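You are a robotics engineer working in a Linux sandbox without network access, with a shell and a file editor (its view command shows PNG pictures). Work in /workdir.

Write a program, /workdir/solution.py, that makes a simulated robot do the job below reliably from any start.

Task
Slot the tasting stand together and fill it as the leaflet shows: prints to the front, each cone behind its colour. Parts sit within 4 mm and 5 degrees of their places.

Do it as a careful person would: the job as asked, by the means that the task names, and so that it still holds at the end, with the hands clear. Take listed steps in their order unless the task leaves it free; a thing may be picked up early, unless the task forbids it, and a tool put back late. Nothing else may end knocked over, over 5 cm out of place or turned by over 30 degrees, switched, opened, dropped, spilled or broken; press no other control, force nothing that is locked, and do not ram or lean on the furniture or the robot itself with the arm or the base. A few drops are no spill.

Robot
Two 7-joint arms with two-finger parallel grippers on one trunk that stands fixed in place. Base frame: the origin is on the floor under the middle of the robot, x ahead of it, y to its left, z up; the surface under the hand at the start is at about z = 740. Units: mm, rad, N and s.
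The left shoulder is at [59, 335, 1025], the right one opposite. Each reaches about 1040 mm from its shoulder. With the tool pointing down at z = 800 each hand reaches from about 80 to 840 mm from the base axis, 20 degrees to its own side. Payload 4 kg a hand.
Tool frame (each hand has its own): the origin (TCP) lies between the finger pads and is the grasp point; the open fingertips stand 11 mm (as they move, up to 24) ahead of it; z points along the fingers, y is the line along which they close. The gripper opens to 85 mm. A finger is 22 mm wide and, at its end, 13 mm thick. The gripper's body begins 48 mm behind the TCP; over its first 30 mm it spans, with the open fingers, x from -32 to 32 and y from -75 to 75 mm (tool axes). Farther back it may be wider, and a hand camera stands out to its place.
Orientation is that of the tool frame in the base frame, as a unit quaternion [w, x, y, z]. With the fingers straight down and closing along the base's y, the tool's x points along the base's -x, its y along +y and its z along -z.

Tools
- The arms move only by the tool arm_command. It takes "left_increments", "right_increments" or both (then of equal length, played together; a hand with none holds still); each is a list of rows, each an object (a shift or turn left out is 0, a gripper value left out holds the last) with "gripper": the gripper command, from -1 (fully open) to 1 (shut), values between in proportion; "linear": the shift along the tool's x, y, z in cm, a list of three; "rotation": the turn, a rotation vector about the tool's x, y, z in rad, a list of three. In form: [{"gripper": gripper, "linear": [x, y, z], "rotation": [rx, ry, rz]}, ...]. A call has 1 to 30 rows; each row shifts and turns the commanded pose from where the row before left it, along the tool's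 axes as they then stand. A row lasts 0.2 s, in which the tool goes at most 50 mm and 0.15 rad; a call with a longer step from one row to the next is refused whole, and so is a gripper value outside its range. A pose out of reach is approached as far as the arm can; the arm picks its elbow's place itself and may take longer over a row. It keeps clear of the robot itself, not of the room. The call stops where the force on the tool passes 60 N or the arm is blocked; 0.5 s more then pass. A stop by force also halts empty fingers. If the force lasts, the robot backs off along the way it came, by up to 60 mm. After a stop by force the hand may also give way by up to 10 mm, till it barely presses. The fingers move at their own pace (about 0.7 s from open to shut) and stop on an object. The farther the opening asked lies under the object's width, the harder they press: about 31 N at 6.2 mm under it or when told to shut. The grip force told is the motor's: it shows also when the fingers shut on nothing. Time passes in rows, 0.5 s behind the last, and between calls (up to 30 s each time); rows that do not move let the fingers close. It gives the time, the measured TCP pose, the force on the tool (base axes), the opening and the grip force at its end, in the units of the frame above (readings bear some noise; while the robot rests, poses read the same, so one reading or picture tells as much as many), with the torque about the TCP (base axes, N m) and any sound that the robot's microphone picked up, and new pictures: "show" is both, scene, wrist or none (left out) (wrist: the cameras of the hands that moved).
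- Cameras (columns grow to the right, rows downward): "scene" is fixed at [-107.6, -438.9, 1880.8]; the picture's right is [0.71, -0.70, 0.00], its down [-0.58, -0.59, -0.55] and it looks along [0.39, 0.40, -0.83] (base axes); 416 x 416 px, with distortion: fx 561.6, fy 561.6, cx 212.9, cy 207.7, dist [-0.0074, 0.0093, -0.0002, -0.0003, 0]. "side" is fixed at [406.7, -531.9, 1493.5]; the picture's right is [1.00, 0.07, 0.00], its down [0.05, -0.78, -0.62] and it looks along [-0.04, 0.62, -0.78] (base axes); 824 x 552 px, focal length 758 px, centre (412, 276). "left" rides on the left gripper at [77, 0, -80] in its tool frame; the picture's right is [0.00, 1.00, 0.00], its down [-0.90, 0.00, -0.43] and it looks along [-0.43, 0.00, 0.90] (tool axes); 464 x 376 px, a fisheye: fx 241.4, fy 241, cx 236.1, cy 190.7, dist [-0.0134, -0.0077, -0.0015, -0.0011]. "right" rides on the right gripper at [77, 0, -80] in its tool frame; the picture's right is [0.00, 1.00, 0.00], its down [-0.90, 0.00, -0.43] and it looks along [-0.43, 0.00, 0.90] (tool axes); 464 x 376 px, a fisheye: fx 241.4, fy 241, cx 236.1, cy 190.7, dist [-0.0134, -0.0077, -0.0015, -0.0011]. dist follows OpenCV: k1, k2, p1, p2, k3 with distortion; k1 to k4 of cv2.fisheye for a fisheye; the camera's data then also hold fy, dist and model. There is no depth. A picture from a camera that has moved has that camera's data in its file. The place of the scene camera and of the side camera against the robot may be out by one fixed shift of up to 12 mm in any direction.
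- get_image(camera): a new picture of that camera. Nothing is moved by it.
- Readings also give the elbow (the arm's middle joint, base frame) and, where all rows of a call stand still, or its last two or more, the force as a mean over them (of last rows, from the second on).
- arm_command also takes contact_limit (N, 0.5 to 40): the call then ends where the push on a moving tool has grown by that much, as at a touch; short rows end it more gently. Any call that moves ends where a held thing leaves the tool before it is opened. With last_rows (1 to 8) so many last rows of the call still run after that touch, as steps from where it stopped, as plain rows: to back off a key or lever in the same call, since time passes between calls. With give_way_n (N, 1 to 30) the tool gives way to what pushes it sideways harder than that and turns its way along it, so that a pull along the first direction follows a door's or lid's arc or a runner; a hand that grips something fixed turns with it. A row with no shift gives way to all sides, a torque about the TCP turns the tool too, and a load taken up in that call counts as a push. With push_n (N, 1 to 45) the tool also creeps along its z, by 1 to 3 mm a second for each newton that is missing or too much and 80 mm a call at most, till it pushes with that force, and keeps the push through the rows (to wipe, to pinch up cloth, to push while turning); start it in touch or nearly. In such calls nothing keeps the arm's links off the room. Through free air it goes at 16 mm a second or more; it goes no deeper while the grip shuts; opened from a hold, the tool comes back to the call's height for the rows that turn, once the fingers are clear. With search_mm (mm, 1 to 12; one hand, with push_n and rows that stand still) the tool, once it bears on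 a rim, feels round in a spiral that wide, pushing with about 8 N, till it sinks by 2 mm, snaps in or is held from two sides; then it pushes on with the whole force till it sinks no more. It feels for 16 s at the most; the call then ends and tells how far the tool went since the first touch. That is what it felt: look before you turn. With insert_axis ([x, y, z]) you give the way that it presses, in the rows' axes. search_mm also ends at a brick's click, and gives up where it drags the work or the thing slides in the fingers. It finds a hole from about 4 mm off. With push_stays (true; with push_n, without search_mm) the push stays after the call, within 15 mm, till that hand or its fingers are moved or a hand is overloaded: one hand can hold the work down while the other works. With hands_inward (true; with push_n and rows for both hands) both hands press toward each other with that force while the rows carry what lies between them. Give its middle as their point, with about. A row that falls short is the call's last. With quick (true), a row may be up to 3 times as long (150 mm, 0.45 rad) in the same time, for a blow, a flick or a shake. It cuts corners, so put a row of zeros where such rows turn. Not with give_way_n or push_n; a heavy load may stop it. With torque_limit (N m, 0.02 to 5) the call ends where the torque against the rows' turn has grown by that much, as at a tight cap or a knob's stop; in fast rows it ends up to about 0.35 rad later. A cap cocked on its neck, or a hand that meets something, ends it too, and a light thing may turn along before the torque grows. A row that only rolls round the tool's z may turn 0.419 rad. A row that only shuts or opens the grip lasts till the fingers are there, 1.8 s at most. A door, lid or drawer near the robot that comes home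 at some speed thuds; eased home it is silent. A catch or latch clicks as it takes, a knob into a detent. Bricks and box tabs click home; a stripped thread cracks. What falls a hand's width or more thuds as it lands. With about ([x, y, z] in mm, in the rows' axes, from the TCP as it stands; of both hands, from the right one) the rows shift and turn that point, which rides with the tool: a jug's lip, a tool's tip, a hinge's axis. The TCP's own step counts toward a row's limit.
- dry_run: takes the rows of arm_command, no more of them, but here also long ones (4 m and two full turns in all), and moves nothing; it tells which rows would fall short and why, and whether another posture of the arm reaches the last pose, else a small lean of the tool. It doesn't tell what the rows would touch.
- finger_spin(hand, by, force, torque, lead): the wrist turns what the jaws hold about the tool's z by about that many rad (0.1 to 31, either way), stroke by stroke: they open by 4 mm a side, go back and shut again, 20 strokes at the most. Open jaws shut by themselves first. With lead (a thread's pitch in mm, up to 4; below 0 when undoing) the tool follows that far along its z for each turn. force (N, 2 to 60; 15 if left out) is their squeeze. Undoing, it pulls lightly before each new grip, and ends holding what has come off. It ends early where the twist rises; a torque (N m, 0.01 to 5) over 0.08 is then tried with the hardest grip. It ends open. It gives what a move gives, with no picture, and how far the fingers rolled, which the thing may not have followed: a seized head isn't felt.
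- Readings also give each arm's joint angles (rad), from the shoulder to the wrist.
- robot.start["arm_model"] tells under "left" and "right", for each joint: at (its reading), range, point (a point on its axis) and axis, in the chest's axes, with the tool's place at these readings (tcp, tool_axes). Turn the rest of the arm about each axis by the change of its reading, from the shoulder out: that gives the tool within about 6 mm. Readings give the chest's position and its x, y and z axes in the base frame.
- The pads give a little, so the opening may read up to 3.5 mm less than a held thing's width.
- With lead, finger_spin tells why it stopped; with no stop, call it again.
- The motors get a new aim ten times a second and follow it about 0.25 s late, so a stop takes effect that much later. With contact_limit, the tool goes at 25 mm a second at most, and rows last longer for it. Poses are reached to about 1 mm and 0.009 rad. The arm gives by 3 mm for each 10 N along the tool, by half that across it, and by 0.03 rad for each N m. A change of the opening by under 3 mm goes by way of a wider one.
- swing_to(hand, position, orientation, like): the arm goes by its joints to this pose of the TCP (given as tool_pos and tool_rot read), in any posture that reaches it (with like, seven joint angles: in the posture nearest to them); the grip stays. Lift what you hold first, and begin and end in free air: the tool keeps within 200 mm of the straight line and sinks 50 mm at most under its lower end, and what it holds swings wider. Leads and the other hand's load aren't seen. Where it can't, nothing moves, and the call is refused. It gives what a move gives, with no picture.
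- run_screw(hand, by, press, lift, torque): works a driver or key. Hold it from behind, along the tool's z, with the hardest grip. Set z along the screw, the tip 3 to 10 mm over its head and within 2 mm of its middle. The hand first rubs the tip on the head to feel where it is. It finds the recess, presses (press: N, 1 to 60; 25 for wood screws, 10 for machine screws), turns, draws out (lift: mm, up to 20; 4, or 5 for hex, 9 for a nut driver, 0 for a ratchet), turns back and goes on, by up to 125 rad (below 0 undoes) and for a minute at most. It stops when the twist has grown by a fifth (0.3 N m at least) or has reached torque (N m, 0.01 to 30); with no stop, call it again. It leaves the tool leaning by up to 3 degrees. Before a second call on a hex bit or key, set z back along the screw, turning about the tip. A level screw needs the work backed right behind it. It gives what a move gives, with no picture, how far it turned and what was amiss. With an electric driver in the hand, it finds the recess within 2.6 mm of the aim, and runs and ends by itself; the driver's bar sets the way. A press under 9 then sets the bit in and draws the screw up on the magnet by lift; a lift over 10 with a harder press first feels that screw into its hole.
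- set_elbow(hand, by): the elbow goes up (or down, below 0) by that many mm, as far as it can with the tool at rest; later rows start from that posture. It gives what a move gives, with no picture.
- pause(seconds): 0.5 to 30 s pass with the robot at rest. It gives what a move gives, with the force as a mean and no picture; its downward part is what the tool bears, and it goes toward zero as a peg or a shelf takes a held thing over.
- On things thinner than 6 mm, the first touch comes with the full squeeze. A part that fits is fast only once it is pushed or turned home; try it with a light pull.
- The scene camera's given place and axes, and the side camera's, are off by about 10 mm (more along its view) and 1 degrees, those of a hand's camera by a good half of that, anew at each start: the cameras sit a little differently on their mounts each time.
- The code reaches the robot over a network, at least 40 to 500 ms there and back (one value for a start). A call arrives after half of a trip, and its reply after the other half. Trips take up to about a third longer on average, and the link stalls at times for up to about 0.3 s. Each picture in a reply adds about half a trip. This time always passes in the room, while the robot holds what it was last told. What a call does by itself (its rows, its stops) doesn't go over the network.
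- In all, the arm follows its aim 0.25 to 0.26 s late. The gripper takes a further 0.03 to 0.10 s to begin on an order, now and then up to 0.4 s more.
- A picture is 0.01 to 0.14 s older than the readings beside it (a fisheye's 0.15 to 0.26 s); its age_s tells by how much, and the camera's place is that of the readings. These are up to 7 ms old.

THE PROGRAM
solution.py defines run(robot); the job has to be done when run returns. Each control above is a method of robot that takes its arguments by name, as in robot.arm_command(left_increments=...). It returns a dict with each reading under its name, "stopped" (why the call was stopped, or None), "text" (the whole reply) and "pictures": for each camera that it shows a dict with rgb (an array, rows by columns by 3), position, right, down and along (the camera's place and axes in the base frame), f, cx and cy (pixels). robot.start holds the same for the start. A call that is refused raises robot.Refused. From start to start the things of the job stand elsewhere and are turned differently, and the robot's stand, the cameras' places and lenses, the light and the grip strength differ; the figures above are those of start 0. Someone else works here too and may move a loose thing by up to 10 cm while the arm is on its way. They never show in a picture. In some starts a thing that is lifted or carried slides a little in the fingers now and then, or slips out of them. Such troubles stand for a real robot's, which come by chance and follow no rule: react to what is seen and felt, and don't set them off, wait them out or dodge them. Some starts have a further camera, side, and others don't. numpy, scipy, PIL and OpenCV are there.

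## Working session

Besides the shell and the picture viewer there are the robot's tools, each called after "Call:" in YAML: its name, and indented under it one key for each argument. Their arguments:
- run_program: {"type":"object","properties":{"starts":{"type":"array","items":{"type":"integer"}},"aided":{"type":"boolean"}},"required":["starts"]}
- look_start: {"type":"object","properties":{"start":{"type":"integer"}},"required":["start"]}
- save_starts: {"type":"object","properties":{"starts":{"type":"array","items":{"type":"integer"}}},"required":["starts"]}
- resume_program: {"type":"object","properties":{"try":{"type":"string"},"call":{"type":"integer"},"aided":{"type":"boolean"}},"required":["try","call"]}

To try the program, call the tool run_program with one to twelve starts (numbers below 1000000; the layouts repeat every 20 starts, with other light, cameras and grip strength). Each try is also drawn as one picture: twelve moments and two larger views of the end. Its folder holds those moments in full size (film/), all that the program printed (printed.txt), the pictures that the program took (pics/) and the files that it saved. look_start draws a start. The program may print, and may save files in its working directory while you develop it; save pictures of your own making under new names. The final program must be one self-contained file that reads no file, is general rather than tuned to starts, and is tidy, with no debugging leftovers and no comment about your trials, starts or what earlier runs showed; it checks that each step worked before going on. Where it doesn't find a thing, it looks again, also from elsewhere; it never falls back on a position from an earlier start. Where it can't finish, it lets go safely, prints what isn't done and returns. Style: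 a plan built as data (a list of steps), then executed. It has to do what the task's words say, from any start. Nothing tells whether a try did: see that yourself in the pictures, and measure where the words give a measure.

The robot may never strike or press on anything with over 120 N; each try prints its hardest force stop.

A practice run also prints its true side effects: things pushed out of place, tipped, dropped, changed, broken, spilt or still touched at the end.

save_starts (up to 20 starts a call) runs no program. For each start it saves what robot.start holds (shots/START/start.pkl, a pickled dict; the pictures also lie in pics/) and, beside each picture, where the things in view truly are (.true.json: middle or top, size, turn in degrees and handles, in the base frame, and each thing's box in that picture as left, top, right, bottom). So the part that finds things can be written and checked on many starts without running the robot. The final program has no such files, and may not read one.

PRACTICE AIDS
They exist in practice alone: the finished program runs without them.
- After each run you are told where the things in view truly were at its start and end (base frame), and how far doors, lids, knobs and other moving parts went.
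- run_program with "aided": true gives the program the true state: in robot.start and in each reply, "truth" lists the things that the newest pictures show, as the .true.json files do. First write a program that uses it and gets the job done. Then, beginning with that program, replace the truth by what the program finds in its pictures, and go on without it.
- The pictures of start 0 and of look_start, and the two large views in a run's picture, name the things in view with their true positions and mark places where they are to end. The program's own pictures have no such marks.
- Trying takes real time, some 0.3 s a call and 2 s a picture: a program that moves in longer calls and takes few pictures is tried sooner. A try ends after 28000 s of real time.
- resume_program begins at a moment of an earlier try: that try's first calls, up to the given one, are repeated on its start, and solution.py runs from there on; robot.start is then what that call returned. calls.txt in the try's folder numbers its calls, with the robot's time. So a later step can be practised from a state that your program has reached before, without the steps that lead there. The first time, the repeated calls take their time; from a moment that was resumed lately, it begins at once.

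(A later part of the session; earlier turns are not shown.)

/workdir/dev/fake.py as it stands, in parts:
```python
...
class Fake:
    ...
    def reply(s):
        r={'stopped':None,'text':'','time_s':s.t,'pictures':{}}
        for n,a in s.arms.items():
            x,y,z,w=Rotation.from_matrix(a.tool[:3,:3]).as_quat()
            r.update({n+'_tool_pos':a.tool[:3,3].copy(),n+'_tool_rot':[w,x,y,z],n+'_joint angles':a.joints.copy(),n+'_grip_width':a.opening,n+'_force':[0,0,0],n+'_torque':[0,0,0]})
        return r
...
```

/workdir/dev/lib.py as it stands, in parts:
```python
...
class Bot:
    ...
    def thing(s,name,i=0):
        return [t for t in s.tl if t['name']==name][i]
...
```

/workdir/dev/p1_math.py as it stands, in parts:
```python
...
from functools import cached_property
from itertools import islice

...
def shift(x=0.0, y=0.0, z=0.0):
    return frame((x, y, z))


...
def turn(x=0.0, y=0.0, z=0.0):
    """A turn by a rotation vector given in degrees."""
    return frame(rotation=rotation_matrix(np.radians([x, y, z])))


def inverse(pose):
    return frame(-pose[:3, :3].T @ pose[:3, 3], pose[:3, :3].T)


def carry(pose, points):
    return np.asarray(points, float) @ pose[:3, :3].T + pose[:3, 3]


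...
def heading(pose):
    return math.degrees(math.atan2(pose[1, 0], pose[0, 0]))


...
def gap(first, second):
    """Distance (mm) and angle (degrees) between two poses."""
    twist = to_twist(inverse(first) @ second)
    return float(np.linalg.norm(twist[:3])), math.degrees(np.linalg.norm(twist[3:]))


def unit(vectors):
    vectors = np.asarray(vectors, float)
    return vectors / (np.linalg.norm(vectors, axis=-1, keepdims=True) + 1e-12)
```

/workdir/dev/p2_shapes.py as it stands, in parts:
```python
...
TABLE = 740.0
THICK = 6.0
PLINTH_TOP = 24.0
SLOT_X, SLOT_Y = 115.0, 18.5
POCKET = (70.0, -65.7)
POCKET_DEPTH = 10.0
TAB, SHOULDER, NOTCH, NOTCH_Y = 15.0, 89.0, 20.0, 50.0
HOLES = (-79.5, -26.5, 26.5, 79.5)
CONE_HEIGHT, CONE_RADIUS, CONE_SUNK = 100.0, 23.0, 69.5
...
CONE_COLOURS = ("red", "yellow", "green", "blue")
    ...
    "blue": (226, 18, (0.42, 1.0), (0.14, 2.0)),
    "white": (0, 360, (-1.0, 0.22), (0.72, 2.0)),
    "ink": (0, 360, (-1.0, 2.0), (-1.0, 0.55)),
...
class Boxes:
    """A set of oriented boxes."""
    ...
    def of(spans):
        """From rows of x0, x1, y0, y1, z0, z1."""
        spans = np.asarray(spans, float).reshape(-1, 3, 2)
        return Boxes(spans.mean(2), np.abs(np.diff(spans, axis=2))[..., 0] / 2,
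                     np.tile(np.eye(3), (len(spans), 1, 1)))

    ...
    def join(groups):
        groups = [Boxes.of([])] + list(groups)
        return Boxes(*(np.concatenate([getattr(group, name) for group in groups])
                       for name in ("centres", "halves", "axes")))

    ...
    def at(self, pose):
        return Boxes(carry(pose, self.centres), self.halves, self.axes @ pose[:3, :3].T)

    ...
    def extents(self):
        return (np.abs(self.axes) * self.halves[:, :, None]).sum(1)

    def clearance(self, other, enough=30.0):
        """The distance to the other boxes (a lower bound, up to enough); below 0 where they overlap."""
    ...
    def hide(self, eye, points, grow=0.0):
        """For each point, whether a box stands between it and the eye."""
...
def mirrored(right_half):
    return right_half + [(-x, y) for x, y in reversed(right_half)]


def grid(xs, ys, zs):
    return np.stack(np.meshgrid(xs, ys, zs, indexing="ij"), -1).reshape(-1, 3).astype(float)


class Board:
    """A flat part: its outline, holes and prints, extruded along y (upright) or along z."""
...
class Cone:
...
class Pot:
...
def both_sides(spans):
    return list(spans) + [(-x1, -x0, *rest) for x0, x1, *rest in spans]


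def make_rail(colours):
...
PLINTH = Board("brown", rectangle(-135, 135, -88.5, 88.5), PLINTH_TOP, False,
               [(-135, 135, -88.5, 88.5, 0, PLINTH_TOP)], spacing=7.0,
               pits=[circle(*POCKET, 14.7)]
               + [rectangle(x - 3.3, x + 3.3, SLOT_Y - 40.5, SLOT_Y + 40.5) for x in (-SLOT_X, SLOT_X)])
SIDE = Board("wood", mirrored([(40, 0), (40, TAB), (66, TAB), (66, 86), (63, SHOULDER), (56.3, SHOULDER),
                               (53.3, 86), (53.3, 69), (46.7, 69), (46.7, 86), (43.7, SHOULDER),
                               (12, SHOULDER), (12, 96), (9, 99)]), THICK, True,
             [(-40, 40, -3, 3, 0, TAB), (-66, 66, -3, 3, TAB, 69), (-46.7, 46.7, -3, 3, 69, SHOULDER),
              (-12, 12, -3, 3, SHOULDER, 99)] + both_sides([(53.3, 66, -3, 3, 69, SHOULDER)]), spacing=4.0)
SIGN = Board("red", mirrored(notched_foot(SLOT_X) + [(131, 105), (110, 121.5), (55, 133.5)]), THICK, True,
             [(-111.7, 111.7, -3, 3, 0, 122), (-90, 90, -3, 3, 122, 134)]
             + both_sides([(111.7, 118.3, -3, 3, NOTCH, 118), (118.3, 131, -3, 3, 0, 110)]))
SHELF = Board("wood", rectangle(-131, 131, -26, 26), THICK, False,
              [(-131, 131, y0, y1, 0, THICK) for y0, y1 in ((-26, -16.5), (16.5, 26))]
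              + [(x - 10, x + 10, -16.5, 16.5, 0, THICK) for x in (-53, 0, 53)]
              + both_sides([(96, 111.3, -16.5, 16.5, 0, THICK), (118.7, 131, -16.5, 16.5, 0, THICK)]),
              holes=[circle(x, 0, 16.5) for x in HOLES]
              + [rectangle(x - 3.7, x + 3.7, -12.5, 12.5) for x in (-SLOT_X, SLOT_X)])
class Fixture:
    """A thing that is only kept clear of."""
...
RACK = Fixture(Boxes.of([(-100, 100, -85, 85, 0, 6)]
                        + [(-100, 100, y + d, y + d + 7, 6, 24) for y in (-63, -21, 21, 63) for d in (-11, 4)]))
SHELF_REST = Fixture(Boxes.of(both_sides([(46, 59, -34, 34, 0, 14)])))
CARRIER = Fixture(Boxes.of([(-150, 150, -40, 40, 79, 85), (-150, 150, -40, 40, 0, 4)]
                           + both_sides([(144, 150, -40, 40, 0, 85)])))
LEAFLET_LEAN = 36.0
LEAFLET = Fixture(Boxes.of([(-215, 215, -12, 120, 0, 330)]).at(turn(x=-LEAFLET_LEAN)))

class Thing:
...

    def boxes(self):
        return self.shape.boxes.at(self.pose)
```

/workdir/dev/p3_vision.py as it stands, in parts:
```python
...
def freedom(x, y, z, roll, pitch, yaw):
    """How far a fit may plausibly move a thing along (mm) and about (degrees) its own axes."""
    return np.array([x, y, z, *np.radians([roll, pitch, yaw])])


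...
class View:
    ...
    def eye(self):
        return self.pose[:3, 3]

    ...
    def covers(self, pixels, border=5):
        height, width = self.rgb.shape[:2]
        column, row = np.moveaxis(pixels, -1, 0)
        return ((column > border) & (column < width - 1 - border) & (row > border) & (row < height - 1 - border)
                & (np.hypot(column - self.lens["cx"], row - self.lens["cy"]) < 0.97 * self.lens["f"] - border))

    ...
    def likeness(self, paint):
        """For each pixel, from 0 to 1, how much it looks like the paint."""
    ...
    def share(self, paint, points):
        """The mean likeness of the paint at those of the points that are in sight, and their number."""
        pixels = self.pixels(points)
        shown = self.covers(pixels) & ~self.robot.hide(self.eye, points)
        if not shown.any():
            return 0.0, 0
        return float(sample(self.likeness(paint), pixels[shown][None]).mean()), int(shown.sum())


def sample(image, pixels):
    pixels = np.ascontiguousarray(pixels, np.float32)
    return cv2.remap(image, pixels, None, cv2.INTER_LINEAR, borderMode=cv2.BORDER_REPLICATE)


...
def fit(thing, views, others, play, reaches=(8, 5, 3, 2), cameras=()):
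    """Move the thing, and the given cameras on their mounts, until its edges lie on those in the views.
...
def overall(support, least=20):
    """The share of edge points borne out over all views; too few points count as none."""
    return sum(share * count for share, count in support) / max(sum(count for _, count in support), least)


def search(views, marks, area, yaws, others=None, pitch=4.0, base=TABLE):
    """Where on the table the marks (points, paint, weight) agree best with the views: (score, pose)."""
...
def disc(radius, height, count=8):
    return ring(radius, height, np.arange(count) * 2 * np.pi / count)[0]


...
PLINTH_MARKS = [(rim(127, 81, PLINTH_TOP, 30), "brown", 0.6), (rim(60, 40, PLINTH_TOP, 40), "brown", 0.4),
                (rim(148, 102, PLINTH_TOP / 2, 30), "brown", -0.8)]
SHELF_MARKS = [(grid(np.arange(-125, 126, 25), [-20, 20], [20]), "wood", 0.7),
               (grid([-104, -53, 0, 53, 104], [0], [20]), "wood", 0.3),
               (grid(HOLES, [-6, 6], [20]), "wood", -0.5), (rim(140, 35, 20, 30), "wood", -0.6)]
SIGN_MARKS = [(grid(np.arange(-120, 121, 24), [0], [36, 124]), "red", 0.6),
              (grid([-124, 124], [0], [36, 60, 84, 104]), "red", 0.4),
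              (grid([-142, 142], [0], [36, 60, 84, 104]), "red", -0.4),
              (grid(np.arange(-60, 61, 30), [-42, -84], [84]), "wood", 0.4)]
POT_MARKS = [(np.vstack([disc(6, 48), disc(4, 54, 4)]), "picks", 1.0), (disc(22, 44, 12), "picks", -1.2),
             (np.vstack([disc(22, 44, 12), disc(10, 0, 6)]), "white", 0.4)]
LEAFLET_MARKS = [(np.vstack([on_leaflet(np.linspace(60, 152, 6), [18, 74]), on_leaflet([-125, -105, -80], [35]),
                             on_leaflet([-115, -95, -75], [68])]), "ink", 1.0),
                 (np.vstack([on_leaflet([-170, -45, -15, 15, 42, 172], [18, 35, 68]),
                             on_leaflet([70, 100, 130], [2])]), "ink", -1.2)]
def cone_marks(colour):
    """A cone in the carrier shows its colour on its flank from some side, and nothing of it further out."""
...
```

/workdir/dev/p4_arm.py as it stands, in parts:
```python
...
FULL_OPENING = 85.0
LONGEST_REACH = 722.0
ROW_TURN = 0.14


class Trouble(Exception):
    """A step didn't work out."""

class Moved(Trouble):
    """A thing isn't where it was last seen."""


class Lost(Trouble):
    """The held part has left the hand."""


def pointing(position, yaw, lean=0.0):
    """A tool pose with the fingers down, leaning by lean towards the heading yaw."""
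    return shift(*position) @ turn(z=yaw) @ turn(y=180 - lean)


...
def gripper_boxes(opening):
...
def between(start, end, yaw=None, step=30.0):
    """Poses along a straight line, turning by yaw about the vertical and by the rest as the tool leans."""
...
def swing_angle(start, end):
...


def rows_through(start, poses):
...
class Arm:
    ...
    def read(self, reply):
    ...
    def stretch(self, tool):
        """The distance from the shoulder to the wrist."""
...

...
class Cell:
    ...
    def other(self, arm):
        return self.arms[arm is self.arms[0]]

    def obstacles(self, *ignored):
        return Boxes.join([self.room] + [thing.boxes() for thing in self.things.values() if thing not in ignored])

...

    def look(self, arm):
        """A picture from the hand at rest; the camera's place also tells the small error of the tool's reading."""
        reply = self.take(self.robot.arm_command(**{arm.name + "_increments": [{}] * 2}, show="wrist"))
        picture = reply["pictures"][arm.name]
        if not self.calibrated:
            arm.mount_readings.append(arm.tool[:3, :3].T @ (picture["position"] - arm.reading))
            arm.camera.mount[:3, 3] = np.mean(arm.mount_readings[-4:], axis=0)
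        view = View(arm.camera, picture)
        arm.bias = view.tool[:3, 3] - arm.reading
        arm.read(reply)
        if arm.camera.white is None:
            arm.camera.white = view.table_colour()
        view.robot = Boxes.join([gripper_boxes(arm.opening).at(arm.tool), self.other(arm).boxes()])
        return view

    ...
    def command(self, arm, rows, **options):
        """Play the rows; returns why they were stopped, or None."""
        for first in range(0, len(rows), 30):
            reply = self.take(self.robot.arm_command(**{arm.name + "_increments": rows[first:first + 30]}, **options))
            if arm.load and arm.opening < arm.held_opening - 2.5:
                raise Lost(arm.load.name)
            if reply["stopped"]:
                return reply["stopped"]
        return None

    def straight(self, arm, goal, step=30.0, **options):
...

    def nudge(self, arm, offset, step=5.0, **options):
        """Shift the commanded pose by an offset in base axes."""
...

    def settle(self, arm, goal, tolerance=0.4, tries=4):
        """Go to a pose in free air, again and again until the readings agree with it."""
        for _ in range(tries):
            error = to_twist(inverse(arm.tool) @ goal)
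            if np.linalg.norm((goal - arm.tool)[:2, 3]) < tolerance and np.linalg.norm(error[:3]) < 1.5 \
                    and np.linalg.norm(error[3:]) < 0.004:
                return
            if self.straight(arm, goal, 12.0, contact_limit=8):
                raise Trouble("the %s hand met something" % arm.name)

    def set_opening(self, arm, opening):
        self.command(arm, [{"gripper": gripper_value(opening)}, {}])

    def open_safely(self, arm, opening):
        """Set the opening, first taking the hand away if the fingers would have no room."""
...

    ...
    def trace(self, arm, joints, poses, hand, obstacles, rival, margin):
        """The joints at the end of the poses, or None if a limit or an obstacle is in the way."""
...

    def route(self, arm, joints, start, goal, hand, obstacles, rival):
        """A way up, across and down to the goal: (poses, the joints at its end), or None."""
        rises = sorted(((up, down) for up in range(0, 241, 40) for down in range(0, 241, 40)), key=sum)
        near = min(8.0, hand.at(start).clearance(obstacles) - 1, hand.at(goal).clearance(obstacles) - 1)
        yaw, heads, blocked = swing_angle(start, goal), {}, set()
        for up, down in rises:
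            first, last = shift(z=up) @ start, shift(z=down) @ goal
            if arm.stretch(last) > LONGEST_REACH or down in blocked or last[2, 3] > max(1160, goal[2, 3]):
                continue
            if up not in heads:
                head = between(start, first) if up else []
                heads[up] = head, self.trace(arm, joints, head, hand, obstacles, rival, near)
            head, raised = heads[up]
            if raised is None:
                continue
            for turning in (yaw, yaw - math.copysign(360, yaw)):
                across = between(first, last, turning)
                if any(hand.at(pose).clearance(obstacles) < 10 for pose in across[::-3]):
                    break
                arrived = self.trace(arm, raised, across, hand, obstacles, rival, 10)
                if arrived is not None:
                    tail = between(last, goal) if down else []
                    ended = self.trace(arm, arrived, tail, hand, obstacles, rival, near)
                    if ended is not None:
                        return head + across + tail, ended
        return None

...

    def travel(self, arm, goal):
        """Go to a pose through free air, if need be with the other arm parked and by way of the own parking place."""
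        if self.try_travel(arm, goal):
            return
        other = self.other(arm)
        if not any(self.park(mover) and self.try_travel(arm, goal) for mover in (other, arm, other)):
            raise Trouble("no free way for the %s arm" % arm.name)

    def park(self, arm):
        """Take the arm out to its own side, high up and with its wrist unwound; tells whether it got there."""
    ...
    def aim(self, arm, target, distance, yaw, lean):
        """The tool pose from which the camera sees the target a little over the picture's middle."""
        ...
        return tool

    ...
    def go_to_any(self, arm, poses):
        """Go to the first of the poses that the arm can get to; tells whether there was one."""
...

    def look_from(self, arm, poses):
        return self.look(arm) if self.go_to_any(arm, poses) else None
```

```bash
cd /workdir/dev; python3 - <<'E'
import re
def sub(f,a,b,n=1):
    s=open(f).read(); assert s.count(a)>=1,(f,a); open(f,'w').write(s.replace(a,b) if n==0 else s.replace(a,b,n))
f='p2_shapes.py'
sub(f,"15.0, 89.0, 20.0, 50.0","15.0, 90.0, 20.0, 50.0")
s=open(f).read()
a=s.index('SIDE = Board('); b=s.index('SIGN = Board(')
s=s[:a]+'''SIDE = Board("wood", mirrored([(40, 2), (40, 16), (66, 16), (66, 87.5), (63, 90.5), (56.3, 90.5), (53.3, 87.5),
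                               (53.3, 70.5), (46.7, 70.5), (46.7, 87.5), (43.7, 90.5), (12, 90.5), (12, 96),
                               (9, 99)]), THICK, True,
             [(-40, 40, -3, 3, 0, TAB), (-66, 66, -3, 3, TAB, 70), (-46.7, 46.7, -3, 3, 70, SHOULDER),
              (-12, 12, -3, 3, SHOULDER, 99)] + both_sides([(53.3, 66, -3, 3, 70, SHOULDER)]), spacing=4.0)
'''+s[b:]
open(f,'w').write(s)

f='p4_arm.py'
s=open(f).read()
a=s.index('    def settle('); b=s.index('    def set_opening(')
s=s[:a]+'''    def settle(self, arm, goal, tolerance, point=(0, 0, 0)):
        """Go to a nearby pose, then take out the error left at a point of the tool by small shifts alone."""
        distance, angle = gap(arm.tool, goal)
        stopped = (distance > 3 or angle > 0.5) and self.straight(arm, goal, 8.0, contact_limit=6)
        for _ in range(4):
            if stopped or np.linalg.norm(arm.force) > 8:
                raise Blocked("the %s hand met something" % arm.name)
            error = carry(goal, point) - carry(arm.tool, point)
            if np.linalg.norm(error[:2]) < tolerance and abs(error[2]) < 3 * tolerance:
                return
            stopped = self.nudge(arm, error, contact_limit=6)

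'''+s[b:]
a=s.index('    def route('); b=s.index('    def travel(')
s=s[:a]+'''    def route(self, arm, goal, floor):
        """The poses of a way up, across over the floor height and down to the goal, or None."""
        start, hand = arm.tool, self.hand_boxes(arm)
        obstacles, rival = self.obstacles(arm.load), self.other(arm).boxes()
        beneath = Boxes.join([obstacles, Boxes.of([(150, 1200, -1200, 1200, TABLE, floor)])])
        rises = sorted(((up, down) for up in range(0, 271, 30) for down in range(0, 271, 30)), key=sum)
        near = min(8.0, hand.at(start).clearance(obstacles) - 1, hand.at(goal).clearance(obstacles) - 1)
        yaw, heads = swing_angle(start, goal), {}
        for up, down in rises:
            first, last = shift(z=up) @ start, shift(z=down) @ goal
            if (arm.stretch(last) > LONGEST_REACH or last[2, 3] > max(1160, goal[2, 3])
                    or min(hand.at(pose).clearance(beneath) for pose in (first, last)) < 10):
                continue
            if up not in heads:
                head = between(start, first) if up else []
                heads[up] = head, self.trace(arm, arm.joints, head, hand, obstacles, rival, near)
            head, raised = heads[up]
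            if raised is None:
                continue
            for turning in (yaw, yaw - math.copysign(360, yaw)):
                across = between(first, last, turning)
                if any(hand.at(pose).clearance(beneath) < 10 for pose in across[::-3]):
                    break
                arrived = self.trace(arm, raised, across, hand, obstacles, rival, 10)
                tail = between(last, goal) if down else []
                if arrived is not None and self.trace(arm, arrived, tail, hand, obstacles, rival, near) is not None:
                    return head + across + tail
        return None

    def hand_boxes(self, arm):
        """The hand and its load, with room for the load to slide down between the pads."""
        hand = gripper_boxes(arm.opening)
        if not arm.load:
            return hand
        return Boxes.join([hand] + [arm.load.shape.boxes.at(inverse(arm.grip) @ shift(z=-slide))
                                    for slide in (0, SLIDE)])

    def try_travel(self, arm, goal):
        poses = next(filter(None, (self.route(arm, goal, floor) for floor in (TALL_THINGS, LOW_THINGS))), None)
        if poses is None:
            return False
        stopped = self.command(arm, rows_through(arm.tool, poses) + [{}, {}])
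        if stopped or gap(arm.tool, goal)[0] > 12:
            raise Blocked("the %s arm didn't get through" % arm.name)
        return True

'''+s[b:]
s=s.replace('''ROW_TURN = 0.14
''','''ROW_TURN = 0.14
SLIDE = 18.0
LOW_THINGS, TALL_THINGS = TABLE + 55, TABLE + 140
''')
s=s.replace('''class Moved(Trouble):
    """A thing isn't where it was last seen."""
''','''class Blocked(Trouble):
    """A hand met something on its way."""


class Moved(Trouble):
    """A thing isn't where it was last seen."""

    def __init__(self, name):
        super().__init__("the %s isn't where it was" % name)
        self.name = name
''')
s=s.replace('''    """The held part has left the hand."""
''','''    """The held part has left the hand."""

    def __init__(self, name):
        super().__init__("the %s slipped out of the hand" % name)
        self.name = name
''')
s=s.replace('''            if arm.load and arm.opening < arm.held_opening - 2.5:
                raise Lost(arm.load.name)
''','''            self.check_loads()
''')
s=s.replace('''    def look(self, arm):''','''    def check_loads(self):
        for arm in self.arms:
            if arm.load and arm.opening < 0.5 * arm.held_opening:
                part, arm.load = arm.load, None
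                raise Lost(part.name)

    def look(self, arm):''')
s=s.replace('''        picture = reply["pictures"][arm.name]
''','''        self.check_loads()
        picture = reply["pictures"][arm.name]
''')
open(f,'w').write(s)
E
cat > p5_survey.py <<'E'
# ---------------------------------------------------------------- finding the things

WORK_AREA = (180, 760, -520, 520)
RACK_PITCH = 42.0
RACK_BOARDS = ("sign board", "rear side board", "front side board", "label rail")
ON_TABLE = freedom(10, 10, 1, 0.3, 0.3, 5)
IN_RACK = freedom(8, 3, 1, 3, 0.3, 2)
UPRIGHT = freedom(8, 8, 1.5, 1, 1, 0.01)


def around(pose, reach):
    x, y = pose[:2, 3]
    return x - reach, x + reach, y - reach, y + reach


def borne_out(cell, thing, views, play, guesses=(), least=0.55, reaches=(8, 5, 3, 2)):
    """Fit the thing from its pose and, unless that does well, from other guesses too.

    If the views bear out none of the fits, the thing keeps its pose.
    """
    before, screens, fits = thing.pose, cell.screens(thing), []
    for guess in [before, *guesses]:
        thing.pose = guess
        fits.append((overall(fit(thing, views, screens, play, reaches)), thing.pose))
        if fits[0][0] > 0.8:
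            break
    support, pose = max(fits, key=lambda pair: pair[0])
    thing.pose = pose if support >= least else before
    return support >= least


def look_over(cell, point, yaw=0.0):
    """A view from high above a point of the table, with the free hand that gets there best."""
    point = np.array([point[0], point[1], TABLE])
    for arm in sorted(cell.arms, key=lambda arm: -arm.side * point[1]):
        if not arm.load:
            cell.open_safely(arm, FULL_OPENING)
            towards = unit((arm.points[1] - point) * (1, 1, 0))
            poses = [shift(*(closer * towards)) @ cell.aim(arm, point, distance, yaw + extra, -10)
                     for closer in (0, 60, 120, 180) for distance in (400, 350) for extra in (0, 30, -30)]
            if cell.go_to_any(arm, poses) or cell.park(cell.other(arm)) and cell.go_to_any(arm, poses):
                return [cell.look(arm)]
    return []


def look_at(cell, point, bearing, distance=260.0):
    """A slanting view of a point by a free hand, along a bearing (degrees) or close to it."""
    for arm in sorted(cell.arms, key=lambda arm: -arm.side * point[1]):
        if not arm.load:
            cell.open_safely(arm, FULL_OPENING)
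            poses = [cell.aim(arm, point, distance + further, bearing + extra + flip, lean)
                     for extra in (0, 25, -25, 50, -50) for further in (0, 50)
                     for flip, lean in ((180, -20), (180, -5), (0, 55))]
            if cell.go_to_any(arm, poses) or cell.park(cell.other(arm)) and cell.go_to_any(arm, poses):
                return [cell.look(arm)]
    return []


def overview(cell):
    """A view of the table from high above with each hand."""
    for arm in cell.arms:
        cell.set_opening(arm, FULL_OPENING)
    views = []
    for arm in sorted(cell.arms, key=lambda arm: arm.side * arm.tool[1, 3]):
        cell.go_to_any(arm, [pointing((400, arm.side * y, 1080), yaw, -10) for y in (190, 250) for yaw in (0, 20, -20)])
        views.append(cell.look(arm))
    return views


def find_plinth(cell, views, area):
    """The plinth, turned the way that its slots and pocket bear out best, and what stands on it."""
    known = cell.things.get("plinth")
    others = cell.screens(known, *(cell.things[name] for name in cell.placed))
    score, pose = search(views, PLINTH_MARKS, area, range(0, 180, 4), others)
    if score < (0.3 if known else 0.45):
        return []
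    plinth = Thing("plinth", PLINTH, pose)
    if overall(fit(plinth, views, others, ON_TABLE, (10, 6, 4))) < 0.25:
        return []
    pits = np.vstack([grid([-SLOT_X, SLOT_X], np.arange(30, 56, 6), [PLINTH_TOP]),
                      disc(6, PLINTH_TOP) + (*POCKET, 0)])

    def darkness(candidate):
        """How dark the places of the pits are, with some play for the cameras."""
        total = 0.0
        for view in views:
            pixels = view.pixels(carry(candidate, pits))
            shown = view.covers(pixels) & ~view.robot.hide(view.eye, carry(candidate, pits))
            if shown.any():
                darkest = cv2.erode(view.rgb.sum(2), np.ones((7, 7), np.uint8))
                total -= float(sample(darkest, pixels[shown][None]).mean())
        return total

    ways = (plinth.pose, plinth.pose @ turn(z=180))
    plinth.pose = min(ways, key=lambda way: gap(way, known.pose)[1]) if cell.placed else max(ways, key=darkness)
    return [plinth] + [cell.things[name].moved(plinth.pose @ inverse(known.pose)) for name in cell.placed]


def far_edge(plinth):
    return plinth.pose[0, 3] + plinth.boxes().extents[0, 0]


def find_leaflet(cell, views, area):
    score, pose = search(views, LEAFLET_MARKS, area, range(-98, -81, 4), cell.screens())
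    return [Thing("leaflet", LEAFLET, pose)] if score > 0.4 else []


def find_rack(cell, views, area):
    """The rack and the boards still in it, from the sign at its back."""
    waiting = [name for name in RACK_BOARDS if not cell.is_taken(name)]
    marks = SIGN_MARKS if "rear side board" in waiting else SIGN_MARKS[:-1]
    score, pose = search(views, marks, area, range(-180, 180, 4))
    if score < 0.55:
        return []
    sign = Thing("sign board", SIGN, pose @ shift(z=THICK))
    rack = RACK.boxes.at(pose @ shift(y=-1.5 * RACK_PITCH))
    if overall(fit(sign, views, rack, freedom(8, 8, 1, 0.5, 0.3, 4))) < 0.3:
        return []
    found = sign.pose @ shift(0, -1.5 * RACK_PITCH, -THICK)
    if "rack" in cell.things:
        before = cell.things["rack"].pose
        found = min((found, sign.pose @ turn(z=180) @ shift(0, -1.5 * RACK_PITCH, -THICK)),
                    key=lambda way: gap(way, before)[1])
        return [cell.things[name].moved(found @ inverse(before)) for name in waiting + ["rack"]]
    shapes = (SIGN, SIDE, SIDE, make_rail(CONE_COLOURS))
    return [Thing("rack", RACK, found)] + [Thing(name, shape, sign.pose @ shift(y=-row * RACK_PITCH))
                                           for row, (name, shape) in enumerate(zip(RACK_BOARDS, shapes))]


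def find_shelf(cell, views, area):
    score, pose = search(views, SHELF_MARKS, area, range(0, 180, 3))
    if score < 0.45:
        return []
    shelf = Thing("cone shelf", SHELF, pose @ shift(z=14))
    others = cell.screens(cell.things.get("cone shelf"), cell.things.get("shelf rest"))
    if overall(fit(shelf, views, others, ON_TABLE)) < 0.35:
        return []
    return [shelf, Thing("shelf rest", SHELF_REST, shelf.pose @ shift(z=-14))]


def find_cones(cell, views, area):
    """The cones still in the carrier, and the carrier by them."""
    cones = []
    for colour in CONE_COLOURS:
        if not cell.is_taken(colour + " cone"):
            near = around(cones[0].pose, 260) if cones else area
            score, pose = search(views, cone_marks(colour), near, [0], cell.screens(*cell.things_but(cell.placed)))
            cone = Thing(colour + " cone", Cone(colour), pose @ shift(z=85 - CONE_SUNK))
            if score < 0.25 or overall(fit(cone, views, Boxes.of([]), UPRIGHT, (6, 4, 3))) < 0.2:
                return []
            cones.append(cone)
    places = np.array([cone.pose[:2, 3] for cone in cones])
    middle = places.mean(0)
    if "carrier" in cell.things:
        before = np.array([cell.things[cone.name].pose[:2, 3] for cone in cones])
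        turned = np.sum(((places - middle) @ (1, 1j)) * np.conj((before - before.mean(0)) @ (1, 1j))) + 1e-6
        return cones + [cell.things["carrier"].moved(shift(*middle) @ turn(z=np.degrees(np.angle(turned)))
                                                     @ shift(*-before.mean(0)))]
    along, across = np.linalg.svd(places - middle)[2]
    if np.abs((places - middle) @ across).max() > 8 or np.ptp(places @ along) > 260:
        return []
    carrier = shift(*middle, TABLE) @ turn(z=math.degrees(math.atan2(along[1], along[0])))
    return cones + [Thing("carrier", CARRIER, carrier)]


def find_pot(cell, views, area):
    others = cell.screens(cell.things.get("toothpick pot"))
    score, pose = search(views, POT_MARKS, area, [0], others, pitch=3.0)
    if score < 0.6:
        return []
    pot = Thing("toothpick pot", Pot(), pose)
    fit(pot, views, others, UPRIGHT, (5, 3, 2))
    return [pot]


def locate(cell, name, finder, views, area):
    """Find a thing and those that go with it; while it doesn't show, add views from other places."""
    x0, x1, y0, y1 = area
    for along, across, yaw in ((0.5, 0.75, 0), (0.5, 0.25, 0), (0.75, 0.5, 60), (0.25, 0.5, -60), (None,) * 3):
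        found = finder(cell, views, area) if views else []
        if found:
            cell.things.update((thing.name, thing) for thing in found)
            return
        if yaw is not None:
            views += look_over(cell, (x0 + along * (x1 - x0), y0 + across * (y1 - y0)), yaw)
    raise Trouble("can't find the " + name)


def calibrate(cell):
    """Look at the plinth from all sides with each hand, and so learn where the cameras really sit."""
    plinth, views = cell.things["plinth"], []
    middle = carry(plinth.pose, (0, 0, PLINTH_TOP))
    for arm in cell.arms:
        cell.park(cell.other(arm))
        towards = unit((arm.points[1] - middle) * (1, 1, 0))
        for yaw, lean, aside in ((0, 15, 0), (90, -25, 0), (180, -10, 90), (180, 10, -90), (270, -20, 0)):
            target = middle + carry(turn(z=yaw), (0, aside, 0))
            poses = [shift(*(closer * towards)) @ cell.aim(arm, target, distance, yaw + extra, lean)
                     for closer in (0, 50, 100, 150) for distance in (255, 285) for extra in (0, -20, 20)]
            if cell.go_to_any(arm, poses):
                views.append(cell.look(arm))
    cell.calibrated = True
    cameras = [arm.camera for arm in cell.arms]
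    support = fit(plinth, views, Boxes.of([]), freedom(10, 10, 2, 0.1, 0.1, 5), (12, 8, 5, 3, 2, 1.5), cameras)
    good = [view for view, (share, count) in zip(views, support) if share > 0.5 and count > 40]
    if any(sum(view.camera is camera for view in good) < 3 for camera in cameras):
        raise Moved("plinth")
    return views


def read_prints(cell):
    """Turn the rail's and the sign's frames so that their prints are in front; returns the labels' order."""
    rack, rail, sign = (cell.things[name] for name in ("rack", "label rail", "sign board"))
    views = look_at(cell, carry(rack.pose, (0, 0, 60)), heading(rack.pose) + 90)
    for name in RACK_BOARDS:
        borne_out(cell, cell.things[name], views, IN_RACK, least=0.45)

    def shares(part, paint, xs, zs):
        return max((view.share(paint, carry(part.pose, grid(xs, [-THICK / 2], zs))) for view in views), default=0.0)

    labels = np.array([[shares(rail, colour, x + np.arange(-15, 16, 5), (28, 33, 38)) for x in HOLES]
                       for colour in CONE_COLOURS])
    plain, lettered = (shares(sign, paint, np.arange(-90, 91, 2), np.arange(92, 112, 2)) for paint in ("red", "gold"))
    dbg('labels', labels.round(2).tolist(), 'sign', plain, lettered)
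    if plain > 0.9 and lettered < 0.01:
        sign.pose = sign.pose @ turn(z=180)
    if views and labels.max() < 0.15:
        rail.pose = rail.pose @ turn(z=180)
    order = max(permutations(range(4)), key=lambda rows: labels[rows, range(4)].sum())
    colours = [CONE_COLOURS[row] for row in order] if labels[order, range(4)].mean() > 0.3 else CONE_COLOURS
    rail.shape = make_rail(colours)
    return colours


def survey(cell):
    """Find all the things of the job; returns the labels' order."""
    cell.things = {"unseen things": Thing("unseen things", UNSEEN, np.eye(4))}
    views = overview(cell)
    locate(cell, "plinth", find_plinth, views, WORK_AREA)
    x, y = far_edge(cell.things["plinth"]), cell.things["plinth"].pose[1, 3]
    cell.things["leaflet"] = Thing("leaflet", LEAFLET, shift(x + 20, y, TABLE) @ turn(z=-90))
    views += calibrate(cell)
    cell.things.update((thing.name, thing) for thing in find_leaflet(cell, views, (x, x + 200, y - 120, y + 120)))
    for name, finder in (("board rack", find_rack), ("cone shelf", find_shelf), ("cones", find_cones),
                         ("toothpick pot", find_pot)):
        locate(cell, name, finder, views, WORK_AREA)
    del cell.things["unseen things"]
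    return read_prints(cell)


def find_again(cell, name):
    """Look for a thing near the place where it was last seen."""
    finders = {"plinth": find_plinth, "cone shelf": find_shelf, "toothpick pot": find_pot}
    finder = finders.get(name, find_rack if name in RACK_BOARDS else find_cones)
    pose = cell.things["sign board" if finder is find_rack else name].pose
    views = look_over(cell, pose[:2, 3], 30) + look_over(cell, pose[:2, 3] - (90, 0), -30)
    locate(cell, name, finder, views, around(pose, 370 if finder is find_cones else 140))


E
python3 - <<'E'
def sub(f,a,b):
    s=open(f).read(); assert s.count(a)==1,(f,a,s.count(a)); open(f,'w').write(s.replace(a,b))
sub('p1_math.py','from itertools import islice','from itertools import islice, permutations')
sub('p2_shapes.py','''    def boxes(self):
        return self.shape.boxes.at(self.pose)
''','''    def boxes(self):
        return self.shape.boxes.at(self.pose)

    def moved(self, motion):
        return Thing(self.name, self.shape, motion @ self.pose)
''')
sub('p2_shapes.py','''LEAFLET_LEAN = 36.0
''','''UNSEEN = Fixture(Boxes.of([(150, 900, -700, 700, TABLE, TABLE + 142)]))
LEAFLET_LEAN = 36.0
''')
sub('p2_shapes.py','''    "white": (0''','''    "gold": (32, 18, (0.2, 0.72), (0.4, 2.0)),
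    "white": (0''')
sub('p3_vision.py','''        """The mean likeness of the paint at those of the points that are in sight, and their number."""
''','''        """The mean likeness of the paint at those of the points that are in sight."""
''')
sub('p3_vision.py','''        if not shown.any():
            return 0.0, 0
        return float(sample(self.likeness(paint), pixels[shown][None]).mean()), int(shown.sum())
''','''        return float(sample(self.likeness(paint), pixels[shown][None]).mean()) if shown.any() else 0.0
''')
sub('p4_arm.py','''    def obstacles(self, *ignored):''','''    def is_taken(self, name):
        return name in self.placed or any(arm.load and arm.load.name == name for arm in self.arms)

    def things_but(self, names):
        return [thing for name, thing in self.things.items() if name not in names]

    def obstacles(self, *ignored):''')
s=open('p4_arm.py').read()
a=s.index('    def look_from(')
open('p4_arm.py','w').write(s[:a].rstrip()+'\n\n\n')
E
```

```text
(no output)
```

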